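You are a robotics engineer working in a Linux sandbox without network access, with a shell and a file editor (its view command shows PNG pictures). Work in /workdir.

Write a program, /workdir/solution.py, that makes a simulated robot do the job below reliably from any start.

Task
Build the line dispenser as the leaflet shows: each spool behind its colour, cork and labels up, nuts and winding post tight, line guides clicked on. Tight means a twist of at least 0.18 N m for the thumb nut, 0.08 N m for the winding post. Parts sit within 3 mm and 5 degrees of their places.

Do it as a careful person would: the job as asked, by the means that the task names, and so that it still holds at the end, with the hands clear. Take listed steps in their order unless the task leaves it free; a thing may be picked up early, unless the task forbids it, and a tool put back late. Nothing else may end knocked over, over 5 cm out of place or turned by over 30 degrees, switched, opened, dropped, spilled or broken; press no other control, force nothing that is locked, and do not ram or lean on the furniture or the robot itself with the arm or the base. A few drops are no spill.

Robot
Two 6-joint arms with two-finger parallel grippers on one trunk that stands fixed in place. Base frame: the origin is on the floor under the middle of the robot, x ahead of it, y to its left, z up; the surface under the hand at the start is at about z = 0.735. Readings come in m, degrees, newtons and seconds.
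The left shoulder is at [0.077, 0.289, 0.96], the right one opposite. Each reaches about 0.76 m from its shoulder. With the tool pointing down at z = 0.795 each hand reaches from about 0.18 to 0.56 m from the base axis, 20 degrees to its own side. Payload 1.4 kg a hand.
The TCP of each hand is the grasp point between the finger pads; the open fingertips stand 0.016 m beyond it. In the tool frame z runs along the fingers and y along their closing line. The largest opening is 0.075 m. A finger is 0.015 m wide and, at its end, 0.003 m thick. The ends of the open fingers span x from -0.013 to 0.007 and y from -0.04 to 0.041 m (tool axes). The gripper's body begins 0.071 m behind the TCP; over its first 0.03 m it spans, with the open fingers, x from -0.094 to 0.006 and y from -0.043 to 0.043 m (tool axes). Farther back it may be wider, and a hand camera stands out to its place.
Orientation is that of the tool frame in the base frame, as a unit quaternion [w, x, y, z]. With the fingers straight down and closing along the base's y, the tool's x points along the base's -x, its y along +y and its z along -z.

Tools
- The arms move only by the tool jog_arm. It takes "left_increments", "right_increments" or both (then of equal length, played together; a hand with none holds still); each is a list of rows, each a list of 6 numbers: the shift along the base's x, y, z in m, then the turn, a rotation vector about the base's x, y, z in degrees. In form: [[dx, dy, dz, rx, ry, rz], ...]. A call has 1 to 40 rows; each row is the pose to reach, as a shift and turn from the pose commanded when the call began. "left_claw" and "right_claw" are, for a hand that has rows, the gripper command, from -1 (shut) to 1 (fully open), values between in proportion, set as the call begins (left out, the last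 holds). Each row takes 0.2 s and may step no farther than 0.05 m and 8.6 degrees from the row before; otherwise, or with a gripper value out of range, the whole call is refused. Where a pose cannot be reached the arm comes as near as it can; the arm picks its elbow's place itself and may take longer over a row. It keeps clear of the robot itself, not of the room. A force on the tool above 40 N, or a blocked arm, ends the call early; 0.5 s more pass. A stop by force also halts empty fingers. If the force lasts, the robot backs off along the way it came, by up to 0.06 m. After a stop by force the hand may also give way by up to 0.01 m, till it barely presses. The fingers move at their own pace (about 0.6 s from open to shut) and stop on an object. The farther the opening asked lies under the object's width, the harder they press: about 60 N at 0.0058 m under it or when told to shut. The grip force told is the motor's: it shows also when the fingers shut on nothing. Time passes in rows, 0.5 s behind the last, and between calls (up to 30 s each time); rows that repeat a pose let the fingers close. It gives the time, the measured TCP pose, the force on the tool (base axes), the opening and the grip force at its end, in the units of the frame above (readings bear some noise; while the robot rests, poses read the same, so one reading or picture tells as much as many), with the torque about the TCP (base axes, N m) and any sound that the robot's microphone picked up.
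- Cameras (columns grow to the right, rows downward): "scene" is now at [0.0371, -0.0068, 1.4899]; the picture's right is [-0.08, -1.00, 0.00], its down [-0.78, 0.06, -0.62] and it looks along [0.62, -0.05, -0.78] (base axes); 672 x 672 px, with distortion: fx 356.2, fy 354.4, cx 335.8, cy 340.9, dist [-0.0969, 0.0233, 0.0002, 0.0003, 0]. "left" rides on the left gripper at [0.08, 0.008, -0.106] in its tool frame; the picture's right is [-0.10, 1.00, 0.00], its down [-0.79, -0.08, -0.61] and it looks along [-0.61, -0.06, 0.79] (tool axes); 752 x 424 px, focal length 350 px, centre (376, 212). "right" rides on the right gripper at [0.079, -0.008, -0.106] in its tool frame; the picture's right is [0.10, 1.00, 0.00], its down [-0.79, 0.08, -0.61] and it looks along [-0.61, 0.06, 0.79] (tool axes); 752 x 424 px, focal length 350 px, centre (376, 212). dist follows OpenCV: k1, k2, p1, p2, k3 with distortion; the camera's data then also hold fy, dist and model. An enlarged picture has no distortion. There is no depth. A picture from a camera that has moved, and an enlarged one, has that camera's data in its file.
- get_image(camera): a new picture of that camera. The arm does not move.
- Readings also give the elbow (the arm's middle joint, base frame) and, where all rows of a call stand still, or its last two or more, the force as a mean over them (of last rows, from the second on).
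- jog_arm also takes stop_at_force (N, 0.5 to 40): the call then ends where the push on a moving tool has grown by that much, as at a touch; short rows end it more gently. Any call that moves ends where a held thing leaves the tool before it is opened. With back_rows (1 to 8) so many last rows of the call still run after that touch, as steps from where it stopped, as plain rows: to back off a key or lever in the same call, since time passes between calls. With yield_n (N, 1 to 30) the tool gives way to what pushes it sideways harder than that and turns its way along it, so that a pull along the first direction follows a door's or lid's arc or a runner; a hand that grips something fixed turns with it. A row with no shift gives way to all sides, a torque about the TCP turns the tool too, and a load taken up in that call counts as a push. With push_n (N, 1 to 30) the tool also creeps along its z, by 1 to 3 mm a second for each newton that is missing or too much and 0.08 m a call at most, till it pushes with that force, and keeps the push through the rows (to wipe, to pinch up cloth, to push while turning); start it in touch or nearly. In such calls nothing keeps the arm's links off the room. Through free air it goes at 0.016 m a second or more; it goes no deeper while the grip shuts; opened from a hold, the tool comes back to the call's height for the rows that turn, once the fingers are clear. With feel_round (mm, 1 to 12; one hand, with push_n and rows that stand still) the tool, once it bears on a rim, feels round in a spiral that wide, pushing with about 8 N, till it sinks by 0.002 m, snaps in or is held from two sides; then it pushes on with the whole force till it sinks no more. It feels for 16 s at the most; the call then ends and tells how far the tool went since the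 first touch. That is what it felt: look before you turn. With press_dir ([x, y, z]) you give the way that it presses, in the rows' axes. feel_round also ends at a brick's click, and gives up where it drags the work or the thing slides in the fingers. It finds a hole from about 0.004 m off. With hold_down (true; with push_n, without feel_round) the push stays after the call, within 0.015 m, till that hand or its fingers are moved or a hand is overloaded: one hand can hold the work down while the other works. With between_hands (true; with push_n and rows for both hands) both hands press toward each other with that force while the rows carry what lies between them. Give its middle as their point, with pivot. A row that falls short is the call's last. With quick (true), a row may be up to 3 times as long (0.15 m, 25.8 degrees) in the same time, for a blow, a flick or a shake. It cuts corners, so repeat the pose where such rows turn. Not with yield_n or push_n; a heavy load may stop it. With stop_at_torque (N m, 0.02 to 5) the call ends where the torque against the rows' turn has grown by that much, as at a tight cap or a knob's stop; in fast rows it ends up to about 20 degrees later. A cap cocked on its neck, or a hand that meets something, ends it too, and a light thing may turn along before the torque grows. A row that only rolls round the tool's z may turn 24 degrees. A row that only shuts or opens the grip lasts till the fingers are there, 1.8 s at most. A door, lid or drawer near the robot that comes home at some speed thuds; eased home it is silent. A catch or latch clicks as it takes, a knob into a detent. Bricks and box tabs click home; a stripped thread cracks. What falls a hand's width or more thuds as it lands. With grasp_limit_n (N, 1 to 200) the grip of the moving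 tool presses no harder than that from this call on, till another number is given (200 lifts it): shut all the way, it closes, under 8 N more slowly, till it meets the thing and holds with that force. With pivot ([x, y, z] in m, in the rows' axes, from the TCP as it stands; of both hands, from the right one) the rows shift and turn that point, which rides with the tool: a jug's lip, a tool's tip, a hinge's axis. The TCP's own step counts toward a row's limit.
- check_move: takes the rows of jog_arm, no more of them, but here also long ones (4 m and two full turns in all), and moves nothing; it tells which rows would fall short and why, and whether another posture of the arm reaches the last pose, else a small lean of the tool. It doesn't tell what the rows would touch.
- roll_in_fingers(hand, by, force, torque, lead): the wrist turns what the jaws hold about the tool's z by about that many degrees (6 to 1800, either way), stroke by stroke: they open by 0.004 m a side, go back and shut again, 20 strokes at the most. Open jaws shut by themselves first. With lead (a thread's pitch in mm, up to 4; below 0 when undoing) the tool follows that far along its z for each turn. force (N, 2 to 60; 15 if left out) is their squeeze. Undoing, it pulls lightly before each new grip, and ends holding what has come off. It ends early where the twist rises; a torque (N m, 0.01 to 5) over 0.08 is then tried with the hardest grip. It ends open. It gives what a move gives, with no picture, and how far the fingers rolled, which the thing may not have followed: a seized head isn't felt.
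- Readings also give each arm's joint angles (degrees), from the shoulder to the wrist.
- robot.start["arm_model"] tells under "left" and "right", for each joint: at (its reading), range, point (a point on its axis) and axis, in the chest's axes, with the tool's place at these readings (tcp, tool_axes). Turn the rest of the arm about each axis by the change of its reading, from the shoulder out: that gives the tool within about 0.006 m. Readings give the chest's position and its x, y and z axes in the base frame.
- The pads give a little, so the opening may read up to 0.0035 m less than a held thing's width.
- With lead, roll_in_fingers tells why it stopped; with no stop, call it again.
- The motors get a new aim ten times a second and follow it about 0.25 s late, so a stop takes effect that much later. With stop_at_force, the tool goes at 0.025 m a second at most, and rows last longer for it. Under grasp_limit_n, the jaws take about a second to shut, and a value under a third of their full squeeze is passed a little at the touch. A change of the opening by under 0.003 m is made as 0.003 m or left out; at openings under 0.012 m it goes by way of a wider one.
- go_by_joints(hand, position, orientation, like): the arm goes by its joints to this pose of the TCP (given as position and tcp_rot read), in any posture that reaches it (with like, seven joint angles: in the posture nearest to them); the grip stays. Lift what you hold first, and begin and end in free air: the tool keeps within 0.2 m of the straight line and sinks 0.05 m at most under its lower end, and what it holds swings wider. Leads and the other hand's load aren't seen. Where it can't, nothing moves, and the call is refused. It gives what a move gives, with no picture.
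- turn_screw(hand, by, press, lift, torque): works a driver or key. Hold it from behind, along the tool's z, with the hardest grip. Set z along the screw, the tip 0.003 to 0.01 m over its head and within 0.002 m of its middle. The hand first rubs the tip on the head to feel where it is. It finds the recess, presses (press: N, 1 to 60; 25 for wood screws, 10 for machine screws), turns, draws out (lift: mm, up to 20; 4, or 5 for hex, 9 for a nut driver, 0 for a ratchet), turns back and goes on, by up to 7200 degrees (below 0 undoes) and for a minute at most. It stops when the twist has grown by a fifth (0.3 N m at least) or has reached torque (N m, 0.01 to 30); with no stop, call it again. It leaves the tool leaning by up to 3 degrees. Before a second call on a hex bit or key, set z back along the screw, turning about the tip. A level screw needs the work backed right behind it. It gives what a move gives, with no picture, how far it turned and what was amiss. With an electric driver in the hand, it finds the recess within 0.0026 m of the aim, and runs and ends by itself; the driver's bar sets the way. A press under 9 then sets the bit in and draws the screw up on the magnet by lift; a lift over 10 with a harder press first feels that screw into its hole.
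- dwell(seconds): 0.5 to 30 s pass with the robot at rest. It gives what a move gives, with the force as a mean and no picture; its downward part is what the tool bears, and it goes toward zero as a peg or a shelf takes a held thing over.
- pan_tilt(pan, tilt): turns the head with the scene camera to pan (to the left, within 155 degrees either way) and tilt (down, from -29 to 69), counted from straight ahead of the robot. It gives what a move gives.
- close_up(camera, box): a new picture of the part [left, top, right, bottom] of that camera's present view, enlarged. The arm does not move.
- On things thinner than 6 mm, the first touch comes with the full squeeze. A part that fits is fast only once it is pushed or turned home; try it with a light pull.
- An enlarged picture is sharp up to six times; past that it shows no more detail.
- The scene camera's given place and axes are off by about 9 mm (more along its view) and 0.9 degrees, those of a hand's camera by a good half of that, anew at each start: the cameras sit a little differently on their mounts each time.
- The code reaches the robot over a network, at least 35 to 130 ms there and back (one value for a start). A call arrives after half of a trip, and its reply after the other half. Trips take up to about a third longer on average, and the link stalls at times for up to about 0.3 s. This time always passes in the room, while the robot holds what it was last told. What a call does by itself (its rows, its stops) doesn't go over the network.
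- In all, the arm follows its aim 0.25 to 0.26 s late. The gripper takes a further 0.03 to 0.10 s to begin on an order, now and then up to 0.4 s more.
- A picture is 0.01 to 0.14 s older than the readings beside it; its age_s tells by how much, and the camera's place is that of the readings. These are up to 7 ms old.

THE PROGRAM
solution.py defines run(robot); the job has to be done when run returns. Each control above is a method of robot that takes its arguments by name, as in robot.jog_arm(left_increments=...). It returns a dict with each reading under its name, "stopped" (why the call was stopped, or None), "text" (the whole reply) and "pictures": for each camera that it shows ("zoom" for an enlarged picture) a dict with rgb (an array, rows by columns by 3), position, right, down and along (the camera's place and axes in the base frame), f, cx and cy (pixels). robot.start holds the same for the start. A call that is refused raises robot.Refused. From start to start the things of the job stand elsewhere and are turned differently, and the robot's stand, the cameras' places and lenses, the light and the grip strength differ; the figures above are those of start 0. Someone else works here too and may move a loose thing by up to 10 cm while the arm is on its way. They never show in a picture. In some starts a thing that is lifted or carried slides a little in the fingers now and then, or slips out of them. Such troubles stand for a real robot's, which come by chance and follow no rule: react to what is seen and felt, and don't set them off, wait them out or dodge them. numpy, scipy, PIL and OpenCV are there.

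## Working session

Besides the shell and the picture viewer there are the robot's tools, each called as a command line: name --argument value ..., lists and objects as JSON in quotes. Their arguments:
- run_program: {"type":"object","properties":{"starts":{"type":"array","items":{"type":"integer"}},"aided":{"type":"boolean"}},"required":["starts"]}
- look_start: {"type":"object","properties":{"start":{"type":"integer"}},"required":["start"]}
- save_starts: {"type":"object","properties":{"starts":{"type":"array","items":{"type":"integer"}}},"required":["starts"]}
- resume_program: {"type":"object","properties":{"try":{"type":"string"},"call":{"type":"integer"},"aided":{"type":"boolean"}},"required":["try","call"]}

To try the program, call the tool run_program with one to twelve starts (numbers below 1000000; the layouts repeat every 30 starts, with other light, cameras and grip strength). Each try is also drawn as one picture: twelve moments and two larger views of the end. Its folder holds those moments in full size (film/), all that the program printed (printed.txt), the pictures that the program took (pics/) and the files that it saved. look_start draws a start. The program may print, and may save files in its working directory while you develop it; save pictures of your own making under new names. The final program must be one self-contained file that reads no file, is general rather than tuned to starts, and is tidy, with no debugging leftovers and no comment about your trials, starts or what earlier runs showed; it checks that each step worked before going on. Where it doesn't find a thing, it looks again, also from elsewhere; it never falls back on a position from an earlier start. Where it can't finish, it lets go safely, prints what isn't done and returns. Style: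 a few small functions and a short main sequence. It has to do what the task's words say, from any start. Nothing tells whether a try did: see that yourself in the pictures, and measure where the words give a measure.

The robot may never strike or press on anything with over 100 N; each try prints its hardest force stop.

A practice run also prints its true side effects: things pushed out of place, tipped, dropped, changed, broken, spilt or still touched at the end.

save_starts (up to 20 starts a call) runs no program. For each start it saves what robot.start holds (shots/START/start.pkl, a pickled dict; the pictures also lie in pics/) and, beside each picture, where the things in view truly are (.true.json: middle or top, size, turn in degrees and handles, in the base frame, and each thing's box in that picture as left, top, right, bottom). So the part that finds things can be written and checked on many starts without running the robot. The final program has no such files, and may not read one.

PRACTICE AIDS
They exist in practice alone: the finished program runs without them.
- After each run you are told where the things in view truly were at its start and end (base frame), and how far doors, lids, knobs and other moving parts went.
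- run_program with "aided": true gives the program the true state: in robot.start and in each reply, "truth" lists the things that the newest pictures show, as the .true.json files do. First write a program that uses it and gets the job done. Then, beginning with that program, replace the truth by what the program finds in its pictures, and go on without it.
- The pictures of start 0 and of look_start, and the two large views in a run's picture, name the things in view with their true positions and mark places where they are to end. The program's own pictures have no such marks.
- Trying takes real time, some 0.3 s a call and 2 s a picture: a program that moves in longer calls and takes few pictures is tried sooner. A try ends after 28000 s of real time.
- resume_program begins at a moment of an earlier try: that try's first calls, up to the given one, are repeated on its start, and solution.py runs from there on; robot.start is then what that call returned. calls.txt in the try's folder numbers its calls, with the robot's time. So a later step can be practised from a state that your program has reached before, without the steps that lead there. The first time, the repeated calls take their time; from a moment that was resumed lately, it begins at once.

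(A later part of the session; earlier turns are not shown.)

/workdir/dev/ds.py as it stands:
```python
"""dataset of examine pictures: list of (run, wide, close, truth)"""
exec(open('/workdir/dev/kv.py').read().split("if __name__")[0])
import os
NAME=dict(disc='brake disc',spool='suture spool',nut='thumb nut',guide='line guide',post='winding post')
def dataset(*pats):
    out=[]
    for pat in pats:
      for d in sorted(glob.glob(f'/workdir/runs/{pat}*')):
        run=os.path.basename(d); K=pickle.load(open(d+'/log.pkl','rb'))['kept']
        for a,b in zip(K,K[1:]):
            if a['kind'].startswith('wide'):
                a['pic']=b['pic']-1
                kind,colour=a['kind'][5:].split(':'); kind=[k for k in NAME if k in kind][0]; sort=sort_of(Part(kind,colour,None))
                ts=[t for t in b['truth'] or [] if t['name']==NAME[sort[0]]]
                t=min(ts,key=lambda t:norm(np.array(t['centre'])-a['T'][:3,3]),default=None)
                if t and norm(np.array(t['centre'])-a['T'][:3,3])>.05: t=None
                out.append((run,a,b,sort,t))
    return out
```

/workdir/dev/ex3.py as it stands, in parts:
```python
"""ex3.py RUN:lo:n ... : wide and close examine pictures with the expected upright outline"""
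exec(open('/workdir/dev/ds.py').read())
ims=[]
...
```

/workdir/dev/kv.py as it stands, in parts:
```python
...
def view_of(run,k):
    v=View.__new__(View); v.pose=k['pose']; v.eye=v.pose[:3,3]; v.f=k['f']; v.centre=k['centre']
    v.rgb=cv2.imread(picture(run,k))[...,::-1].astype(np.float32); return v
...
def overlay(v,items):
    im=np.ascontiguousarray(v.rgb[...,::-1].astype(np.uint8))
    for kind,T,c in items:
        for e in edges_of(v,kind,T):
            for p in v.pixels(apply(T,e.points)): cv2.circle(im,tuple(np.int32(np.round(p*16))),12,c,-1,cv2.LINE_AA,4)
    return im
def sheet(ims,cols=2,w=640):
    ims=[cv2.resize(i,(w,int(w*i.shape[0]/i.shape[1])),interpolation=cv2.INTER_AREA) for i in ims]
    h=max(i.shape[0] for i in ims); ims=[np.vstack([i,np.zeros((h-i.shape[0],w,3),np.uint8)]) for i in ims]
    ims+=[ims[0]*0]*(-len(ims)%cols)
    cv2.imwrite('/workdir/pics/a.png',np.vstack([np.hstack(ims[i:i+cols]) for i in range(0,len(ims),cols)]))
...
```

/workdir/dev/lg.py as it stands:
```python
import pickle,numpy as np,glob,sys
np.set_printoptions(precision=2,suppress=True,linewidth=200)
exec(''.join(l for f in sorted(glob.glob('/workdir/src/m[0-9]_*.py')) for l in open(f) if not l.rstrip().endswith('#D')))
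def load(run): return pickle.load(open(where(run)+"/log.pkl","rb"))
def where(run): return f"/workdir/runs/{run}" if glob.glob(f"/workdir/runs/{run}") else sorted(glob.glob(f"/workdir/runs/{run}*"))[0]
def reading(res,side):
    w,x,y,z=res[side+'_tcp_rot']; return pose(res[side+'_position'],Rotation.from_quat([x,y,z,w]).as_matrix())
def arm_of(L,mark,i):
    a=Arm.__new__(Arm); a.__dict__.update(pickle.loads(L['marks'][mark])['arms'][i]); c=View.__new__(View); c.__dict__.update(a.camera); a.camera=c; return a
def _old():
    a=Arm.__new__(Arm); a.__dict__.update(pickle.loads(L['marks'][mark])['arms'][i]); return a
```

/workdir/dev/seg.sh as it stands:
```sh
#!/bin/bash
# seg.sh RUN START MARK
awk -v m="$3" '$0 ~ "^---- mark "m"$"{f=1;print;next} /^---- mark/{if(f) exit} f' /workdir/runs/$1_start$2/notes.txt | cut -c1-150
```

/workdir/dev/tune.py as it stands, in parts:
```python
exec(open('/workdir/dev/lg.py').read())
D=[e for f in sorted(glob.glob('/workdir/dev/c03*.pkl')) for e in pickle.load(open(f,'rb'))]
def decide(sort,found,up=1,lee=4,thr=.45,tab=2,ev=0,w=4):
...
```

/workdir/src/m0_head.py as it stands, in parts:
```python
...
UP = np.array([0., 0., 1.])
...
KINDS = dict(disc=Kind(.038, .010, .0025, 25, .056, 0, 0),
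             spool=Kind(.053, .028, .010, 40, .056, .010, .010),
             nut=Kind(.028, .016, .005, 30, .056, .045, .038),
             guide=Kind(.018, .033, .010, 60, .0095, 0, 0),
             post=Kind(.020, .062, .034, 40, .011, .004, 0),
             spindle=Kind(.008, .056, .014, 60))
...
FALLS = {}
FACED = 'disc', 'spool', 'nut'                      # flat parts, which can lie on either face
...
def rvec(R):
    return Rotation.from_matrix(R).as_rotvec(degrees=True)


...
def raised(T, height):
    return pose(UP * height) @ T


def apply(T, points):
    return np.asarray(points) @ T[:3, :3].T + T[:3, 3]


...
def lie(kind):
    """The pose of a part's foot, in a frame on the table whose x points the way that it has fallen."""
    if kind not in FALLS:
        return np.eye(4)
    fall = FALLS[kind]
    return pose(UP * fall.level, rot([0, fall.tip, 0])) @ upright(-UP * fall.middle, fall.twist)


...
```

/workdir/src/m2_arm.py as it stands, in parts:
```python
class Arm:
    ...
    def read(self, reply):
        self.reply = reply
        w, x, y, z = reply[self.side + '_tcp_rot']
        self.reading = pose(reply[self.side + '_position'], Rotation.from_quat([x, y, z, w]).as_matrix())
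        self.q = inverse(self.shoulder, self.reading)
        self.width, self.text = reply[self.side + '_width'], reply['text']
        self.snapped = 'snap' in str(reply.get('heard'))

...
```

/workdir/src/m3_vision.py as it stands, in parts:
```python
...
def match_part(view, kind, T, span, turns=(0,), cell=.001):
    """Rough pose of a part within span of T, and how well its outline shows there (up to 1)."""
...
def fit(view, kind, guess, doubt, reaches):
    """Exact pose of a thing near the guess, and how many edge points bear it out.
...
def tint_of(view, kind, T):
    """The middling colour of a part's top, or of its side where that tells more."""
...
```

```bash
cd /workdir/dev; while pgrep -f "cache.py" >/dev/null; do sleep 5; done; python tune.py | cut -c1-200
```

```text
457
{'ok': 253, 'WRONG': 8, 'none': 154, 'FALSE': 24, 'MISSED': 18}
1 {'ok': 259, 'WRONG': 8, 'none': 154, 'FALSE': 24, 'MISSED': 12}
1.1 {'ok': 265, 'WRONG': 5, 'none': 154, 'FALSE': 24, 'MISSED': 9}
1.2 {'ok': 267, 'WRONG': 4, 'none': 154, 'FALSE': 24, 'MISSED': 8}
1.35 {'ok': 266, 'none': 154, 'FALSE': 24, 'WRONG': 5, 'MISSED': 8}
WRONG 8_start1 541 nut (0, 0.747) ('pped by 20 degrees', np.float64(14.1), np.float64(0.77), np.float64(0.76), np.float64(0.0))
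FALSE 8_start12 151 disc None ('ped by 140 degrees', np.float64(3.3), np.float64(0.56), np.float64(0.49), np.float64(1.0))
FALSE 8_start12 216 disc None ('ped by 150 degrees', np.float64(5.8), np.float64(0.57), np.float64(0.5), np.float64(0.75))
FALSE 8_start12 228 disc None ('ped by 150 degrees', np.float64(3.1), np.float64(0.56), np.float64(0.49), np.float64(1.0))
WRONG 8_start12 1120 nut (0, 0.747) ('ped by 160 degrees', np.float64(11.3), np.float64(0.57), np.float64(0.5), np.float64(0.02))
FALSE 8_start12 2023 nut None ('pped by 60 degrees', np.float64(8.3), np.float64(0.72), np.float64(0.64), np.float64(0.0))
FALSE 8_start17 967 nut None ('ped by 180 degrees', np.float64(19.6), np.float64(0.82), np.float64(0.82), np.float64(0.0))
WRONG 8_start19 745 nut (40, 0.75) ('ped by 150 degrees', np.float64(10.6), np.float64(0.56), np.float64(0.55), np.float64(0.0))
WRONG 8_start19 1131 nut (0, 0.743) ('ped by 160 degrees', np.float64(14.6), np.float64(0.64), np.float64(0.63), np.float64(0.0))
WRONG 8_start19 1137 nut (0, 0.743) ('ped by 160 degrees', np.float64(16.0), np.float64(0.68), np.float64(0.67), np.float64(0.0))
FALSE 8_start19 1169 nut (0, 0.743) ('nut', np.float64(17.7), np.float64(0.85), np.float64(0.81), np.float64(0.0))
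FALSE 8_start23 568 disc None ('ped by 180 degrees', np.float64(21.6), np.float64(0.84), np.float64(0.79), np.float64(0.28))
FALSE 8_start23 588 disc None ('ped by 180 degrees', np.float64(22.9), np.float64(0.87), np.float64(0.82), np.float64(0.12))
FALSE 8_start23 610 disc None ('ped by 180 degrees', np.float64(23.7), np.float64(0.89), np.float64(0.84), np.float64(0.0))
FALSE 8_start23 650 disc None ('ped by 180 degrees', np.float64(23.7), np.float64(0.87), np.float64(0.82), np.float64(0.16))
FALSE 8_start23 762 disc None ('ped by 110 degrees', np.float64(4.6), np.float64(0.6), np.float64(0.57), np.float64(0.0))
FALSE 8_start23 790 disc None ('ped by 180 degrees', np.float64(21.5), np.float64(0.85), np.float64(0.8), np.float64(0.28))
FALSE 8_start23 796 disc None ('ped by 180 degrees', np.float64(22.9), np.float64(0.88), np.float64(0.83), np.float64(0.28))
FALSE 8_start23 816 disc None ('ped by 180 degrees', np.float64(21.6), np.float64(0.85), np.float64(0.81), np.float64(0.28))
FALSE 8_start23 916 disc None ('ped by 110 degrees', np.float64(11.5), np.float64(0.84), np.float64(0.83), np.float64(0.0))
FALSE 8_start7 1101 nut None ('ped by 180 degrees', np.float64(18.0), np.float64(0.76), np.float64(0.75), np.float64(0.0))
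FALSE 8_start7 1121 nut None ('ped by 180 degrees', np.float64(17.6), np.float64(0.74), np.float64(0.73), np.float64(0.0))
FALSE 8_start7 1141 nut None ('ped by 180 degrees', np.float64(17.9), np.float64(0.76), np.float64(0.75), np.float64(0.0))
FALSE 8_start7 1181 nut None ('ped by 180 degrees', np.float64(19.0), np.float64(0.78), np.float64(0.75), np.float64(0.0))
FALSE 8_start7 1201 nut None ('ped by 180 degrees', np.float64(17.7), np.float64(0.74), np.float64(0.71), np.float64(0.0))
FALSE 8_start7 1456 guide None ('pped by 70 degrees', np.float64(8.0), np.float64(0.54), np.float64(0.52), np.float64(0.33))
FALSE 8_start7 2020 post (97, 0.744) ('ped by 100 degrees', np.float64(11.7), np.float64(0.62), np.float64(0.61), np.float64(0.0))
FALSE 9_start302 829 nut None ('ped by 100 degrees', np.float64(8.4), np.float64(0.72), np.float64(0.67), np.float64(0.0))
FALSE 9_start302 859 nut None ('pped by 40 degrees', np.float64(12.0), np.float64(0.63), np.float64(0.62), np.float64(0.0))
MISSED 9_start302 866 nut (0, 0.747) ('ped by 150 degrees', np.float64(9.9), np.float64(0.47), np.float64(0.44), np.float64(0.0))
MISSED 9_start316 1229 post (0, 0.766) ('pped by 30 degrees', np.float64(7.9), np.float64(0.38), np.float64(0.19), np.float64(0.81))
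MISSED 9_start316 1247 post (0, 0.766) ('pped by 20 degrees', np.float64(10.9), np.float64(0.49), np.float64(0.33), np.float64(0.81))
MISSED 9_start316 1288 post (0, 0.766) ('pped by 60 degrees', np.float64(9.9), np.float64(0.44), np.float64(0.29), np.float64(0.44))
MISSED 9_start316 1310 post (0, 0.766) ('pped by 30 degrees', np.float64(9.5), np.float64(0.46), np.float64(0.28), np.float64(0.81))
MISSED 9_start316 1329 post (0, 0.766) ('pped by 20 degrees', np.float64(10.3), np.float64(0.49), np.float64(0.34), np.float64(0.69))
MISSED 9_start316 1378 post (0, 0.766) ('pped by 20 degrees', np.float64(7.4), np.float64(0.44), np.float64(0.32), np.float64(0.62))
MISSED 9_start316 1409 post (0, 0.766) ('pped by 20 degrees', np.float64(7.7), np.float64(0.46), np.float64(0.35), np.float64(0.62))
MISSED 9_start316 1497 post (0, 0.766) ('pped by 50 degrees', np.float64(11.1), np.float64(0.47), np.float64(0.3), np.float64(0.66))
```

```bash
cd /workdir/dev; cat > t2.py <<'EOF'
exec(open('/workdir/dev/tune.py').read().split("if __name__")[0])
for run,call,sort,t,place,found in D:
    if (run[-3:]=='316' and t) or (run[-3:]=='302' and call>800) or (run=='038_start19' and call in(1131,1137,745)) or (run=='038_start12' and call==1120):
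        up=[f for f in found if f['kind'] not in FALLS]; b=max(found,key=lambda f:f['ev'])
        print(run[2:],call,t and (t['tilt'],round(1e3*norm(np.array(t['centre'][:2])-place[:2,3]))),'best',b['kind'][-12:],*np.round([b['ev'],b['score'],b['like']],2),'| up',*[(np.round([f['ev'],f['score'],f['like'],f['table']],2),f['top']) for f in up])
EOF
python t2.py | cut -c1-220; python kv.py 039_start316 1190-1420 kind=close cols=4 w=380
```

```text
8_start12 1120 (0, 7) best nut 13.6 0.75 0.82 | up (array([13.6 ,  0.75,  0.82,  0.  ]), np.False_)
8_start19 745 (40, 17) best  150 degrees 10.64 0.56 1.0 | up (array([8.46, 0.49, 0.86, 0.  ]), np.False_)
8_start19 1131 (0, 2) best y 20 degrees 19.07 0.91 0.99 | up (array([18.53,  0.9 ,  0.96,  0.  ]), np.False_)
8_start19 1137 (0, 10) best y 20 degrees 18.62 0.9 0.99 | up (array([18.03,  0.89,  0.96,  0.  ]), np.False_)
9_start302 820 (0, 3) best nut 13.01 0.75 0.74 | up (array([13.01,  0.75,  0.74,  0.  ]), np.True_)
9_start302 829 None best  100 degrees 8.42 0.72 0.95 | up
9_start302 836 (0, 7) best nut 13.23 0.77 0.78 | up (array([13.23,  0.77,  0.78,  0.  ]), np.False_)
9_start302 859 None best y 40 degrees 12.0 0.63 0.99 | up (array([7.06, 0.37, 0.97, 0.  ]), np.True_)
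9_start302 866 (0, 7) best nut 12.63 0.74 0.8 | up (array([12.63,  0.74,  0.8 ,  0.  ]), np.False_)
9_start316 1198 (0, 2) best post 9.66 0.61 0.53 | up (array([9.66, 0.61, 0.53, 0.66]), False)
9_start316 1229 (0, 2) best y 30 degrees 7.9 0.38 0.81 | up (array([4.71, 0.45, 0.47, 0.78]), False)
9_start316 1247 (0, 9) best y 20 degrees 10.88 0.49 0.84 | up (array([5.14, 0.45, 0.4 , 0.84]), False)
9_start316 1259 (0, 1) best post 13.92 0.69 0.48 | up (array([13.92,  0.69,  0.48,  0.41]), False)
9_start316 1288 (0, 2) best y 60 degrees 9.91 0.44 0.85 | up (array([3.52, 0.34, 0.71, 0.72]), False)
9_start316 1310 (0, 2) best y 30 degrees 9.53 0.46 0.82 | up (array([6.14, 0.45, 0.49, 0.69]), False)
9_start316 1329 (0, 2) best y 20 degrees 10.29 0.49 0.85 | up (array([3.63, 0.37, 0.62, 0.84]), False)
9_start316 1338 (0, 8) best post 13.35 0.68 0.43 | up (array([13.35,  0.68,  0.43,  0.5 ]), False)
9_start316 1378 (0, 2) best y 20 degrees 7.4 0.44 0.88 | up (array([5.95, 0.47, 0.77, 0.78]), False)
9_start316 1409 (0, 2) best y 20 degrees 7.7 0.46 0.89 | up (array([5.96, 0.47, 0.58, 0.69]), False)
9_start316 1431 (0, 2) best post 9.15 0.6 0.82 | up (array([9.15, 0.6 , 0.82, 0.25]), False)
9_start316 1440 (0, 16) best y 20 degrees 14.3 0.55 0.92 | up (array([13.96,  0.69,  0.42,  0.53]), False)
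9_start316 1456 (0, 2) best  100 degrees 8.78 0.42 0.78 | up (array([7.59, 0.53, 0.8 , 0.22]), False)
9_start316 1478 (0, 2) best post 9.26 0.62 0.71 | up (array([9.26, 0.62, 0.71, 0.38]), False)
9_start316 1497 (0, 2) best y 50 degrees 11.1 0.47 0.83 | up (array([4.88, 0.44, 0.06, 0.91]), False)
9_start316 1512 (0, 10) best post 14.17 0.7 0.52 | up (array([14.17,  0.7 ,  0.52,  0.53]), False)
9_start316 1518 (0, 35) best post 14.71 0.72 0.4 | up (array([14.71,  0.72,  0.4 ,  0.5 ]), False)
9_start316 1567 (0, 2) best post 10.46 0.65 0.78 | up (array([10.46,  0.65,  0.78,  0.31]), False)Traceback (most recent call last):
  File "/workdir/dev/kv.py", line 43, in <module>
    sheet(ims,int(o.get('cols',2)),int(o.get('w',640))); print(len(ims))
    ~~~~~^^^^^^^^^^^^^^^^^^^^^^^^^^^^^^^^^^^^^^^^^^^^^^
  File "/workdir/dev/kv.py", line 30, in sheet
    h=max(i.shape[0] for i in ims); ims=[np.vstack([i,np.zeros((h-i.shape[0],w,3),np.uint8)]) for i in ims]
ValueError: max() iterable argument is empty
```

```bash
cd /workdir/dev; cat > t3.py <<'EOF'
exec(open('/workdir/dev/ds.py').read())
D=[e for f in sorted(glob.glob('/workdir/dev/c03*.pkl')) for e in pickle.load(open(f,'rb'))]
want=[(a.split(':')[0],int(a.split(':')[1])) for a in sys.argv[1:]]; ims=[]
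for r in dict.fromkeys(w[0] for w in want):
  for run,a,b,sort,t in dataset(r):
    if run==r and (run,a['call']) in want:
        found=[e[5] for e in D if e[:2]==(run,a['call'])][0]; v=view_of(run,b)
        up=[f for f in found if f['kind'] not in FALLS][:1]
        im=overlay(v,[(f['kind'],f['T'],(0,255,0)) for f in up]); cv2.putText(im,str(a['call']),(10,40),0,1.3,(0,255,255),2); ims.append(im)
        if up: print(a['call'],tint_of(v,sort[0],up[0]['T']))
sheet(ims,4,380)
EOF
R=039_start316; Q=039_start302; python t3.py $R:1198 $R:1229 $R:1247 $R:1288 $R:1259 $R:1497 $Q:836 $Q:866 $Q:820 038_start19:1131 038_start19:1137 038_start12:1120
```

```text
1198 [-0.35  0.03  0.04]
1229 [-0.41  0.03  0.03]
1247 [-0.56  0.03  0.04]
1259 [-0.36  0.03  0.04]
1288 [-0.39  0.07  0.08]
1497 [-0.59 -0.   -0.  ]
820 [-0.    0.25  0.65]
836 [-0.02  0.27  0.66]
866 [-0.05  0.29  0.66]
1131 [-0.73  0.37  1.08]
1137 [-0.72  0.38  1.1 ]
1120 [-0.31  0.24  0.71]
```

View /workdir/pics/a.png

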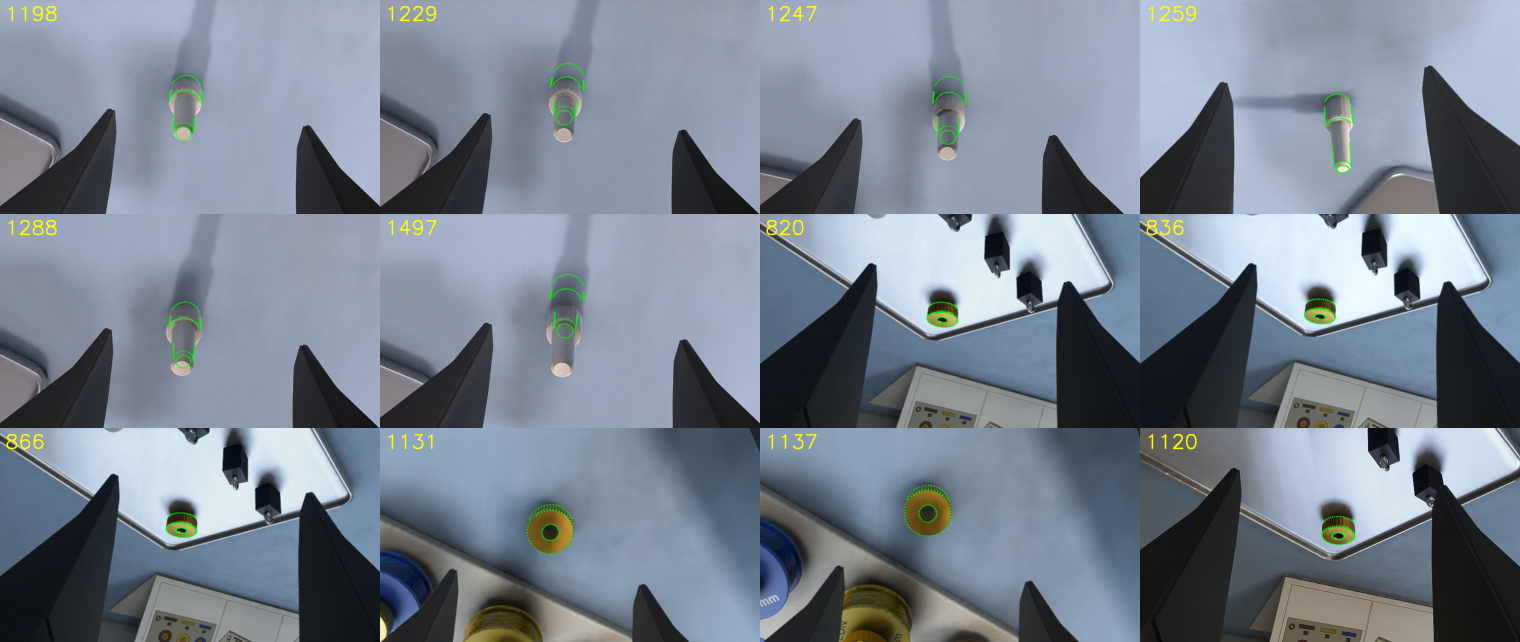

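```bash
cd /workdir/dev; cat > t4.py <<'EOF'
exec(open('/workdir/dev/lg.py').read())
D=[e for f in sorted(glob.glob('/workdir/dev/c03*.pkl')) for e in pickle.load(open(f,'rb'))]
def decide(sort,found,up=1.2,thr=.45,ev=0,nf=.5):
    best=None
    for f in found:
        pen=1-f['like']; 
        if f['kind'] not in FALLS and sort[0]!='disc': pen/=4
        s=f['ev']*(1-pen)*(1-norm(f['T'][:2,2])/4)*(up if f['kind'] not in FALLS else 1)
        if sort[0] in FACED and f['top']!=(f['faced']>0): s*=(.95-abs(f['faced'])/2) if sort[0]!='nut' else 1-abs(f['faced'])*nf
        if f['ev']>0 and (best is None or s>best[0]): best=s,f,f['score']-pen
    if best is None: return None,None,0
    s,f,sc=best
    foot=f['T']@lie(f['kind']); tip=FALLS[f['kind']].tip if f['kind'] in FALLS else 0
    if abs(foot[2,2])>.975: tip=180*(foot[2,2]<0)
    return (tip if sc>thr and f['ev']>ev else None),f,sc
def judge(show=(),only=None,**o):
    c=Counter()
    for run,call,sort,t,place,found in D:
        if only and sort[0]!=only: continue
        tip,f,sc=decide(sort,found,**o)
        near=t and norm(np.array(t['centre'][:2])-place[:2,3])<.028
        at=f and t and norm((apply(f['T']@lie(f['kind']),UP*KINDS[sort[0]].height/2)-t['centre'])[:2])<.02
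        r='none' if tip is None and not near else 'MISSED' if tip is None else 'FALSE' if not at else 'ok' if abs(tip-t['tilt'])<=20 and (tip==0)==(t['tilt']<12) else 'WRONG'
        c[r]+=1
        if r in show: print(r,run[2:],call,sort[0],t and (t['tilt'],t['centre'][2]),f and (f['kind'][-18:],*np.round([f['ev'],f['score'],sc,f['table']],2).tolist()))
    return dict(sorted(c.items()))
if __name__=='__main__':
    print(Counter((e[2][0],e[3] and round(e[3]['tilt']/45)*45) for e in D))
    for nf in (0,.1,.2,.3,.5):
        for up in (1,1.1,1.2): print(nf,up,judge(only='nut',nf=nf,up=up))
    for ev in (0,6,7,8,9,10): print('ev',ev,judge(ev=ev,nf=.2))
    judge(('WRONG','MISSED'),nf=.2,ev=8.5)
EOF
python t4.py | cut -c1-400
```

```text
Counter({('post', None): 117, ('nut', 0): 69, ('post', 90): 39, ('nut', None): 38, ('disc', 0): 31, ('guide', 0): 30, ('spool', 0): 27, ('post', 0): 25, ('guide', 90): 21, ('disc', None): 16, ('nut', 180): 15, ('disc', 180): 11, ('nut', 45): 6, ('guide', None): 4, ('disc', 90): 3, ('nut', 90): 2, ('spool', 90): 2, ('spool', None): 1})
0 1 {'FALSE': 11, 'WRONG': 2, 'none': 29, 'ok': 88}
0 1.1 {'FALSE': 11, 'WRONG': 7, 'none': 29, 'ok': 83}
0 1.2 {'FALSE': 11, 'WRONG': 13, 'none': 29, 'ok': 77}
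0.1 1 {'FALSE': 11, 'WRONG': 2, 'none': 29, 'ok': 88}
0.1 1.1 {'FALSE': 11, 'WRONG': 2, 'none': 29, 'ok': 88}
0.1 1.2 {'FALSE': 11, 'WRONG': 5, 'none': 29, 'ok': 85}
0.2 1 {'FALSE': 10, 'WRONG': 3, 'none': 29, 'ok': 88}
0.2 1.1 {'FALSE': 11, 'WRONG': 2, 'none': 29, 'ok': 88}
0.2 1.2 {'FALSE': 11, 'WRONG': 2, 'none': 29, 'ok': 88}
0.3 1 {'FALSE': 10, 'WRONG': 4, 'none': 29, 'ok': 87}
0.3 1.1 {'FALSE': 10, 'WRONG': 4, 'none': 29, 'ok': 87}
0.3 1.2 {'FALSE': 10, 'WRONG': 3, 'none': 29, 'ok': 88}
0.5 1 {'FALSE': 10, 'MISSED': 2, 'WRONG': 5, 'none': 29, 'ok': 84}
0.5 1.1 {'FALSE': 10, 'WRONG': 5, 'none': 29, 'ok': 86}
0.5 1.2 {'FALSE': 10, 'WRONG': 4, 'none': 29, 'ok': 87}
ev 0 {'FALSE': 25, 'MISSED': 8, 'WRONG': 2, 'none': 154, 'ok': 268}
ev 6 {'FALSE': 21, 'MISSED': 8, 'WRONG': 2, 'none': 158, 'ok': 268}
ev 7 {'FALSE': 21, 'MISSED': 8, 'WRONG': 2, 'none': 158, 'ok': 268}
ev 8 {'FALSE': 21, 'MISSED': 9, 'WRONG': 2, 'none': 158, 'ok': 267}
ev 9 {'FALSE': 18, 'MISSED': 10, 'WRONG': 2, 'none': 161, 'ok': 266}
ev 10 {'FALSE': 18, 'MISSED': 18, 'WRONG': 2, 'none': 161, 'ok': 258}
WRONG 8_start1 541 nut (0, 0.747) ('pped by 20 degrees', 14.13, 0.77, 0.76, 0.0)
WRONG 8_start19 745 nut (40, 0.75) ('ped by 150 degrees', 10.64, 0.56, 0.55, 0.0)
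MISSED 8_start19 1568 post (0, 0.77) ('post', 8.25, 0.55, 0.55, 0.0)
MISSED 9_start316 1229 post (0, 0.766) ('pped by 30 degrees', 7.9, 0.38, 0.19, 0.81)
MISSED 9_start316 1247 post (0, 0.766) ('pped by 20 degrees', 10.88, 0.49, 0.33, 0.81)
MISSED 9_start316 1288 post (0, 0.766) ('pped by 60 degrees', 9.91, 0.44, 0.29, 0.44)
MISSED 9_start316 1310 post (0, 0.766) ('pped by 30 degrees', 9.53, 0.46, 0.28, 0.81)
MISSED 9_start316 1329 post (0, 0.766) ('pped by 20 degrees', 10.29, 0.49, 0.34, 0.69)
MISSED 9_start316 1378 post (0, 0.766) ('post', 5.95, 0.47, 0.41, 0.78)
MISSED 9_start316 1409 post (0, 0.766) ('pped by 20 degrees', 7.7, 0.46, 0.35, 0.62)
MISSED 9_start316 1456 post (0, 0.766) ('post', 7.59, 0.53, 0.48, 0.22)
MISSED 9_start316 1497 post (0, 0.766) ('pped by 50 degrees', 11.1, 0.47, 0.3, 0.66)
```

```bash
cd /workdir/dev; bash seg.sh 039 302 104 | tail -22; bash seg.sh 039 313 56 | tail -14; bash seg.sh 039 310 59 | tail -20; cat cl.py
```

```text
SCENE -0.46 [366. 174.] 112.0 13 of 13 offset [-8.12 -1.97  0.  ] t=155.9 call=107 pics=29
MOVE haul left spindle blue [374.5   78.21] -35 tilt 20 [-0.05 -0.1   0.  ]
base 123 [359.43 172.96] 115.32 lean [ 0.57 -1.67] sag 1.14
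base 123 [358.6  172.11] 115.62 lean [ 0.48 -1.54] sag 1.54
  off [-0.72  0.81 -0.02] [ 0.12  0.21 -0.49]
  creep [-0.72  0.81 56.98]
  creep [-1.82 -0.39 -0.82]
  creep [-1.82 -0.39 -0.82]
  creep [-1.82 -0.39 -0.82]
shut 0.0077 [1.   0.56 0.3 ]
  haul 0.0 [0. 0. 0.] [-0.38  1.16  0.63 -0.87 -0.83 -0.15] 0.0077
  haul 2.09 [-1.5 -1.6 -0.2] [-2.52  1.78 -0.49 -0.49  0.26 -0.12] 0.008
  haul 3.78 [-2.3 -3.1 -0.2] [-3.89  2.03 -0.89 -1.1   3.26 -0.  ] 0.0086
  haul 5.43 [-3.2 -4.5 -0.1] [-5.18  2.14 -0.98 -2.2   6.47  0.3 ] 0.009
  haul 6.76 [-4.4 -5.4 -0.1] [-6.33  2.32 -1.21 -3.32  9.85 -0.12] 0.009
  haul 20.35 [-12.1 -16.8   0.2] [-5.75  2.29 -0.93 -4.99 12.67 -1.4 ] 0.009
  haul 32.73 [-19.5 -27.    0. ] [-5.78  2.67 -1.37 -6.41 14.18 -2.75] 0.0086
  haul 34.34 [-20.3 -28.4   0. ] [-7.34  3.14 -1.86 -8.59 15.69 -3.96] 0.0086
  haul 49.36 [-28.8 -41.   -0.2] [ -6.86   3.16  -1.62 -11.3   17.43  -4.26] 0.009
  haul 61.29 [-36.  -50.8  -0.2] [ -6.95   3.74  -2.35 -13.62  18.55  -4.23] 0.0086
  !! 125 stopped in row 2 (left hand): the force on the tool passed its limit at 40 N (the readings are from after the stop); the commanded pose is no
MISS stopped in row 2 (left hand): the force on the tool passed its limit at 40 N (the readings are from after the stop); the commanded pose is now th
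  creep [-1.31 -1.95 55.87]
  creep [-3.31 -0.15 -1.03]
  creep [-1.41 -1.05 -0.43]
  creep [-1.41 -1.05 -0.43]
shut 0.0078 [ 1.45 -0.08 -0.07]
  haul 0.0 [0. 0. 0.] [-0.23 -0.3  -0.47 -0.91  0.07 -0.35] 0.0078
  haul 3.08 [-0.8  3.   0.2] [ 2.1   0.45 -1.46 -0.71 -1.67 -0.51] 0.008
  haul 4.59 [-1.   4.5  0. ] [ 3.41  0.84 -1.95 -1.28 -5.53 -0.29] 0.0087
  haul 10.58 [-3.7 10.2  0.4] [ 3.79  1.02 -1.83 -3.05 -9.09  0.48] 0.0087
  haul 17.29 [-6.6 16.6  0.2] [  4.19   1.25  -1.7   -5.36 -12.15   1.28] 0.0086
  haul 21.55 [-8.2 20.7  0. ] [  5.18   1.64  -1.8   -7.84 -14.74   2.4 ] 0.0086
  haul 25.83 [-9.1 24.9  0. ] [  6.14   1.98  -1.79 -10.61 -17.29   3.47] 0.0086
  !! 75 stopped in row 2 (right hand): the force on the tool passed its limit at 40 N (the readings are from after the stop); the commanded pose is no
MISS stopped in row 2 (right hand): the force on the tool passed its limit at 40 N (the readings are from after the stop); the commanded pose is now t
  creep [ 0.49 -0.58 57.48]
  creep [-1.51  0.02  0.18]
  creep [-1.51  0.02  0.18]
  creep [-1.51  0.02  0.18]
shut 0.0079 [ 0.94 -0.83 -0.21]
  haul 0.0 [0. 0. 0.] [ 0.22  1.27  1.04 -1.    0.39  0.14] 0.0079
  haul 3.34 [-2.  -3.8  0.7] [-0.99  0.49  2.13  0.99  0.58  0.17] 0.0079
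  haul 5.32 [-3.6 -5.1  1.1] [-2.21 -0.04  2.68  3.84  1.    0.14] 0.0079
  haul 7.66 [-5.8 -5.9  0.8] [-3.24 -0.14  2.22  7.72  2.01  0.1 ] 0.0079
  haul 9.14 [-6.9 -7.1  1.2] [-4.17 -0.52  2.42 11.11  3.45  0.15] 0.0079
  haul 10.86 [-8.3 -8.2  1.4] [-4.96 -0.88  2.63 14.53  5.18  0.05] 0.0079
  haul 17.24 [-15.2  -8.3   1.6] [-5.43 -1.07  2.87 16.58  7.07 -0.38] 0.0083
  haul 42.51 [-40.9 -12.5   1.4] [-4.75 -0.64  2.73 14.84  8.36 -1.11] 0.0083
  haul 54.06 [-53.  -13.6   1.3] [-5.73 -0.82  3.63 13.06  9.37 -1.55] 0.0083
  haul 64.76 [-63.7 -15.8   1.5] [-6.77 -0.25  3.09 12.48 10.89 -2.  ] 0.0083
  haul 76.08 [-74.3 -19.8   1.2] [-7.48  0.14  2.93 11.24 13.28 -2.38] 0.0086
  haul 88.31 [-85.2 -25.4   1.5] [-8.04  0.52  2.85  9.86 15.63 -3.  ] 0.0086
  haul 99.61 [-94.8 -31.7   1.5] [-8.72  0.7   3.13  8.55 17.55 -3.59] 0.0086
  !! 83 stopped in row 1 (left hand): the arm was blocked; the commanded pose is now the measured one
MISS stopped in row 1 (left hand): the arm was blocked; the commanded pose is now the measured one
exec(open('/workdir/dev/lg.py').read())
L=load(sys.argv[1]); side=sys.argv[2]
for n,name,kw,res,p in L['log']:
    if int(sys.argv[3])<=n<=int(sys.argv[4]) and side+'_position' in res and name not in('get_image','close_up'): print(n,name[:3],{k:(round(v,2) if isinstance(v,float) else v) for k,v in kw.items() if k not in('position','orientation','like','press_dir')},np.array(res[side+'_position'])*1e3,res[side+'_width'],res[side+'_wrist_force'],res.get('heard'),str(res.get('stopped'))[:60])
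```

```bash
cd /workdir/dev; python cl.py 039_start302 left 113 126 | cut -c1-150; python cl.py 039_start313 right 66 76 | cut -c1-150; python cl.py 039_start310 left 69 84 | cut -c1-150; cat > st3.py <<'EOF'
import re,glob,numpy as np
for f in sorted(glob.glob('/workdir/runs/03[89]*/notes.txt')):
    out=[];cur=None
    for l in open(f):
        if l.startswith('MOVE haul'): cur=[np.hypot(*[float(x) for x in re.findall(r'-?\d+\.\d*',l.split('[')[-1])][:2])*1e3,0,0]; out.append(cur)
        if l.startswith('  haul'):
            cur[1]=float(l.split()[1]); cur[2]=max(cur[2],max(abs(float(x)) for x in l.split('[')[2].split(']')[0].split()))
    print(f.split('/')[-2][2:],' '.join('%d/%d:%d'%(c[1],c[0],c[2]) for c in out))
EOF
python st3.py
```

```text
114 jog {} [367.   79.2 777.2] 0.0285 [0.9, -0.3, 1.8] None None
115 jog {'grasp_limit_n': 60, 'left_claw': -1.0} [368.4  80.5 777.4] 0.0077 [1.2, 1.5, 5.8] None None
116 jog {} [366.9  78.9 777.2] 0.008 [0.5, 8.5, 4.2] None None
117 jog {} [366.1  77.4 777.2] 0.0086 [0.5, 15.3, 5.3] None None
118 jog {} [365.2  76.  777.3] 0.009 [3.2, 19.2, 6.2] None None
119 jog {} [364.   75.1 777.3] 0.009 [4.4, 22.9, 7.7] None None
120 jog {} [356.3  63.7 777.6] 0.009 [4.9, 18.2, 9.6] None None
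121 jog {} [348.9  53.5 777.4] 0.0086 [4.5, 22.1, 11.2] None None
122 jog {} [348.1  52.1 777.4] 0.0086 [5.8, 27.3, 13.5] None None
123 jog {} [339.6  39.5 777.2] 0.009 [6.7, 26.8, 14.9] None None
124 jog {} [332.4  29.7 777.2] 0.0086 [5.2, 28.7, 17.5] None None
125 jog {} [336.3  34.  777.4] 0.0086 [3.6, 2.5, 2.9] None stopped in row 2 (left hand): the force on the tool passed i
126 jog {} [337.1  35.7 777.3] 0.0086 [3.7, 1.8, 1.0] None None
69 jog {} [524.2  47.6 784.8] 0.0281 [0.2, 0.2, 1.4] None None
70 jog {'grasp_limit_n': 60, 'left_claw': -1.0} [524.5  47.2 784.5] 0.0079 [0.3, -0.4, 5.0] None None
71 jog {} [522.5  43.4 785.2] 0.0079 [6.3, -1.7, 4.6] None None
72 jog {} [520.9  42.1 785.6] 0.0079 [9.2, 1.0, 3.8] None None
73 jog {} [518.7  41.3 785.3] 0.0079 [12.4, 1.1, 1.2] None None
74 jog {} [517.6  40.1 785.7] 0.0079 [16.8, 1.6, -0.3] None None
75 jog {} [516.2  39.  785.9] 0.0079 [17.3, 4.3, -2.9] None None
76 jog {} [509.3  38.9 786.1] 0.0083 [20.3, 4.7, -1.5] None None
77 jog {} [483.6  34.7 785.9] 0.0083 [17.8, 2.9, -5.4] None None
78 jog {} [471.5  33.6 785.8] 0.0083 [17.8, 7.2, 1.2] None None
79 jog {} [460.8  31.4 786. ] 0.0083 [18.4, 9.0, 1.0] None None
80 jog {} [450.2  27.4 785.7] 0.0086 [20.2, 10.1, -3.1] None None
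81 jog {} [439.3  21.8 786. ] 0.0086 [21.6, 11.2, 3.5] None None
82 jog {} [429.7  15.5 786. ] 0.0086 [22.0, 12.6, 2.4] None None
83 jog {} [407.2   1.7 785.3] 0.0079 [-0.3, 2.3, 1.6] None stopped in row 1 (left hand): the arm was blocked; the comma
84 jog {} [409.5   3.5 785.5] 0.0079 [-0.6, 2.9, -0.7] None None
8_start1 82/58:16
8_start12 131/111:8
8_start14 129/111:16 81/60:8
8_start17 142/107:14 120/100:16
8_start19 143/114:16 129/111:12 112/98:8 51/82:20
8_start21 131/114:15 99/80:18
8_start23 122/108:17 116/114:17 117/110:15 28/58:26 51/44:19
8_start24 87/106:18 88/80:17
8_start7 127/106:15 77/108:14 65/36:14
8_start8 130/108:18 119/102:16 50/42:12
9_start300 128/114:15 128/110:13 55/41:11 49/42:16
9_start302 122/107:13 140/108:14 61/111:18
9_start303 122/110:15 82/60:17 34/36:25
9_start304 64/36:8 126/110:16
9_start305 131/106:12 133/107:18 67/64:14
9_start306 137/108:16 107/78:17
9_start309 128/111:16 48/42:10
9_start310 99/107:17 56/41:19
9_start311 137/110:14 121/107:13
9_start313 25/110:17 128/110:9 49/36:16
9_start315 119/114:16
9_start316 124/113:17 121/114:16 98/80:19Traceback (most recent call last):
  File "/workdir/dev/cl.py", line 2, in <module>
    L=load(sys.argv[1]); side=sys.argv[2]
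  File "<string>", line 4, in load
FileNotFoundError: [Errno 2] No such file or directory: '/workdir/runs/039_start313/log.pkl'
```

```bash
cd /workdir/dev; cat > t5.py <<'EOF'
exec(open('/workdir/dev/ds.py').read())
run='039_start309'
for k in load(run)['kept']:
    if k['call']==346 and k['kind']=='spool':
        v=view_of(run,k); G=k['guess']
        for h in (0,-.006,.006,-.003,.003):
            s,T=match_part(v,'spool',raised(G,h),.008,(0,))
            T2,n=fit(v,'spool',T,[.004,.004,.005,.06,.06,.02],[int(r*(v.f/350)**.7) for r in (4,3,2)])
            print(h,round(s,2),(T-G)[:3,3]*1e3,'->',round(match_part(v,'spool',T2,0)[0],2),n,(T2-G)[:3,3]*1e3,rvec(T2[:3,:3]@G[:3,:3].T))
EOF
python t5.py
```

```text
0 0.5 [-1.41 -0.09  0.02] -> 0.56 57 [-1.46  0.15 -0.24] [ 0.04  0.42 -0.  ]
-0.006 0.55 [ 2.43 -4.8  -6.04] -> 0.54 61 [ 2.7  -5.17 -6.5 ] [ 0.2  0.7 -0. ]
0.006 0.27 [-3.84  4.71  6.06] -> 0.28 68 [-3.73  3.6   5.32] [-0.68  0.73  0.02]
-0.003 0.62 [ 0.84 -2.07 -3.01] -> 0.78 81 [ 0.6  -0.4  -2.54] [ 2.31  0.34 -0.05]
0.003 0.35 [-3.75  3.3   3.06] -> 0.4 61 [-2.72  2.67  2.04] [-0.59 -1.37  0.01]
```

```bash
cd /workdir/dev; cat > t6.py <<'EOF'
exec(open('/workdir/dev/t4.py').read().split("if __name__")[0].replace("f['ev']>ev","s>ev"))
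for ev in (0,6,7,7.5,8,8.5,9,10): print('ev',ev,judge(ev=ev,nf=.2,up=1.15))
judge(('WRONG','MISSED','FALSE'),nf=.2,ev=8,up=1.15)
EOF
python t6.py | cut -c1-200 | grep -v "disc None ('ped by 180"
```

```text
ev 0 {'FALSE': 25, 'MISSED': 8, 'WRONG': 2, 'none': 154, 'ok': 268}
ev 6 {'FALSE': 21, 'MISSED': 8, 'WRONG': 2, 'none': 158, 'ok': 268}
ev 7 {'FALSE': 21, 'MISSED': 8, 'WRONG': 2, 'none': 158, 'ok': 268}
ev 7.5 {'FALSE': 20, 'MISSED': 8, 'WRONG': 2, 'none': 159, 'ok': 268}
ev 8 {'FALSE': 18, 'MISSED': 8, 'WRONG': 2, 'none': 161, 'ok': 268}
ev 8.5 {'FALSE': 18, 'MISSED': 9, 'WRONG': 2, 'none': 161, 'ok': 267}
ev 9 {'FALSE': 18, 'MISSED': 10, 'WRONG': 2, 'none': 161, 'ok': 266}
ev 10 {'FALSE': 18, 'MISSED': 19, 'WRONG': 2, 'none': 161, 'ok': 257}
WRONG 8_start1 541 nut (0, 0.747) ('pped by 20 degrees', 14.13, 0.77, 0.76, 0.0)
FALSE 8_start17 967 nut None ('ped by 180 degrees', 19.62, 0.82, 0.82, 0.0)
WRONG 8_start19 745 nut (40, 0.75) ('ped by 150 degrees', 10.64, 0.56, 0.55, 0.0)
FALSE 8_start19 1137 nut (0, 0.743) ('nut', 18.03, 0.89, 0.88, 0.0)
FALSE 8_start19 1169 nut (0, 0.743) ('nut', 17.66, 0.85, 0.81, 0.0)
FALSE 8_start23 916 disc None ('ped by 110 degrees', 11.5, 0.84, 0.83, 0.0)
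FALSE 8_start7 1101 nut None ('ped by 180 degrees', 17.96, 0.76, 0.75, 0.0)
FALSE 8_start7 1121 nut None ('ped by 180 degrees', 17.58, 0.74, 0.73, 0.0)
FALSE 8_start7 1141 nut None ('ped by 180 degrees', 17.93, 0.76, 0.75, 0.0)
FALSE 8_start7 1181 nut None ('ped by 180 degrees', 19.01, 0.78, 0.75, 0.0)
FALSE 8_start7 1201 nut None ('ped by 180 degrees', 17.74, 0.74, 0.71, 0.0)
FALSE 8_start7 2020 post (97, 0.744) ('ped by 100 degrees', 11.71, 0.62, 0.61, 0.0)
FALSE 9_start302 859 nut None ('pped by 40 degrees', 12.0, 0.63, 0.62, 0.0)
MISSED 9_start316 1229 post (0, 0.766) ('pped by 30 degrees', 7.9, 0.38, 0.19, 0.81)
MISSED 9_start316 1247 post (0, 0.766) ('pped by 20 degrees', 10.88, 0.49, 0.33, 0.81)
MISSED 9_start316 1288 post (0, 0.766) ('pped by 60 degrees', 9.91, 0.44, 0.29, 0.44)
MISSED 9_start316 1310 post (0, 0.766) ('pped by 30 degrees', 9.53, 0.46, 0.28, 0.81)
MISSED 9_start316 1329 post (0, 0.766) ('pped by 20 degrees', 10.29, 0.49, 0.34, 0.69)
MISSED 9_start316 1378 post (0, 0.766) ('pped by 20 degrees', 7.4, 0.44, 0.32, 0.62)
MISSED 9_start316 1409 post (0, 0.766) ('pped by 20 degrees', 7.7, 0.46, 0.35, 0.62)
MISSED 9_start316 1497 post (0, 0.766) ('pped by 50 degrees', 11.1, 0.47, 0.3, 0.66)
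```

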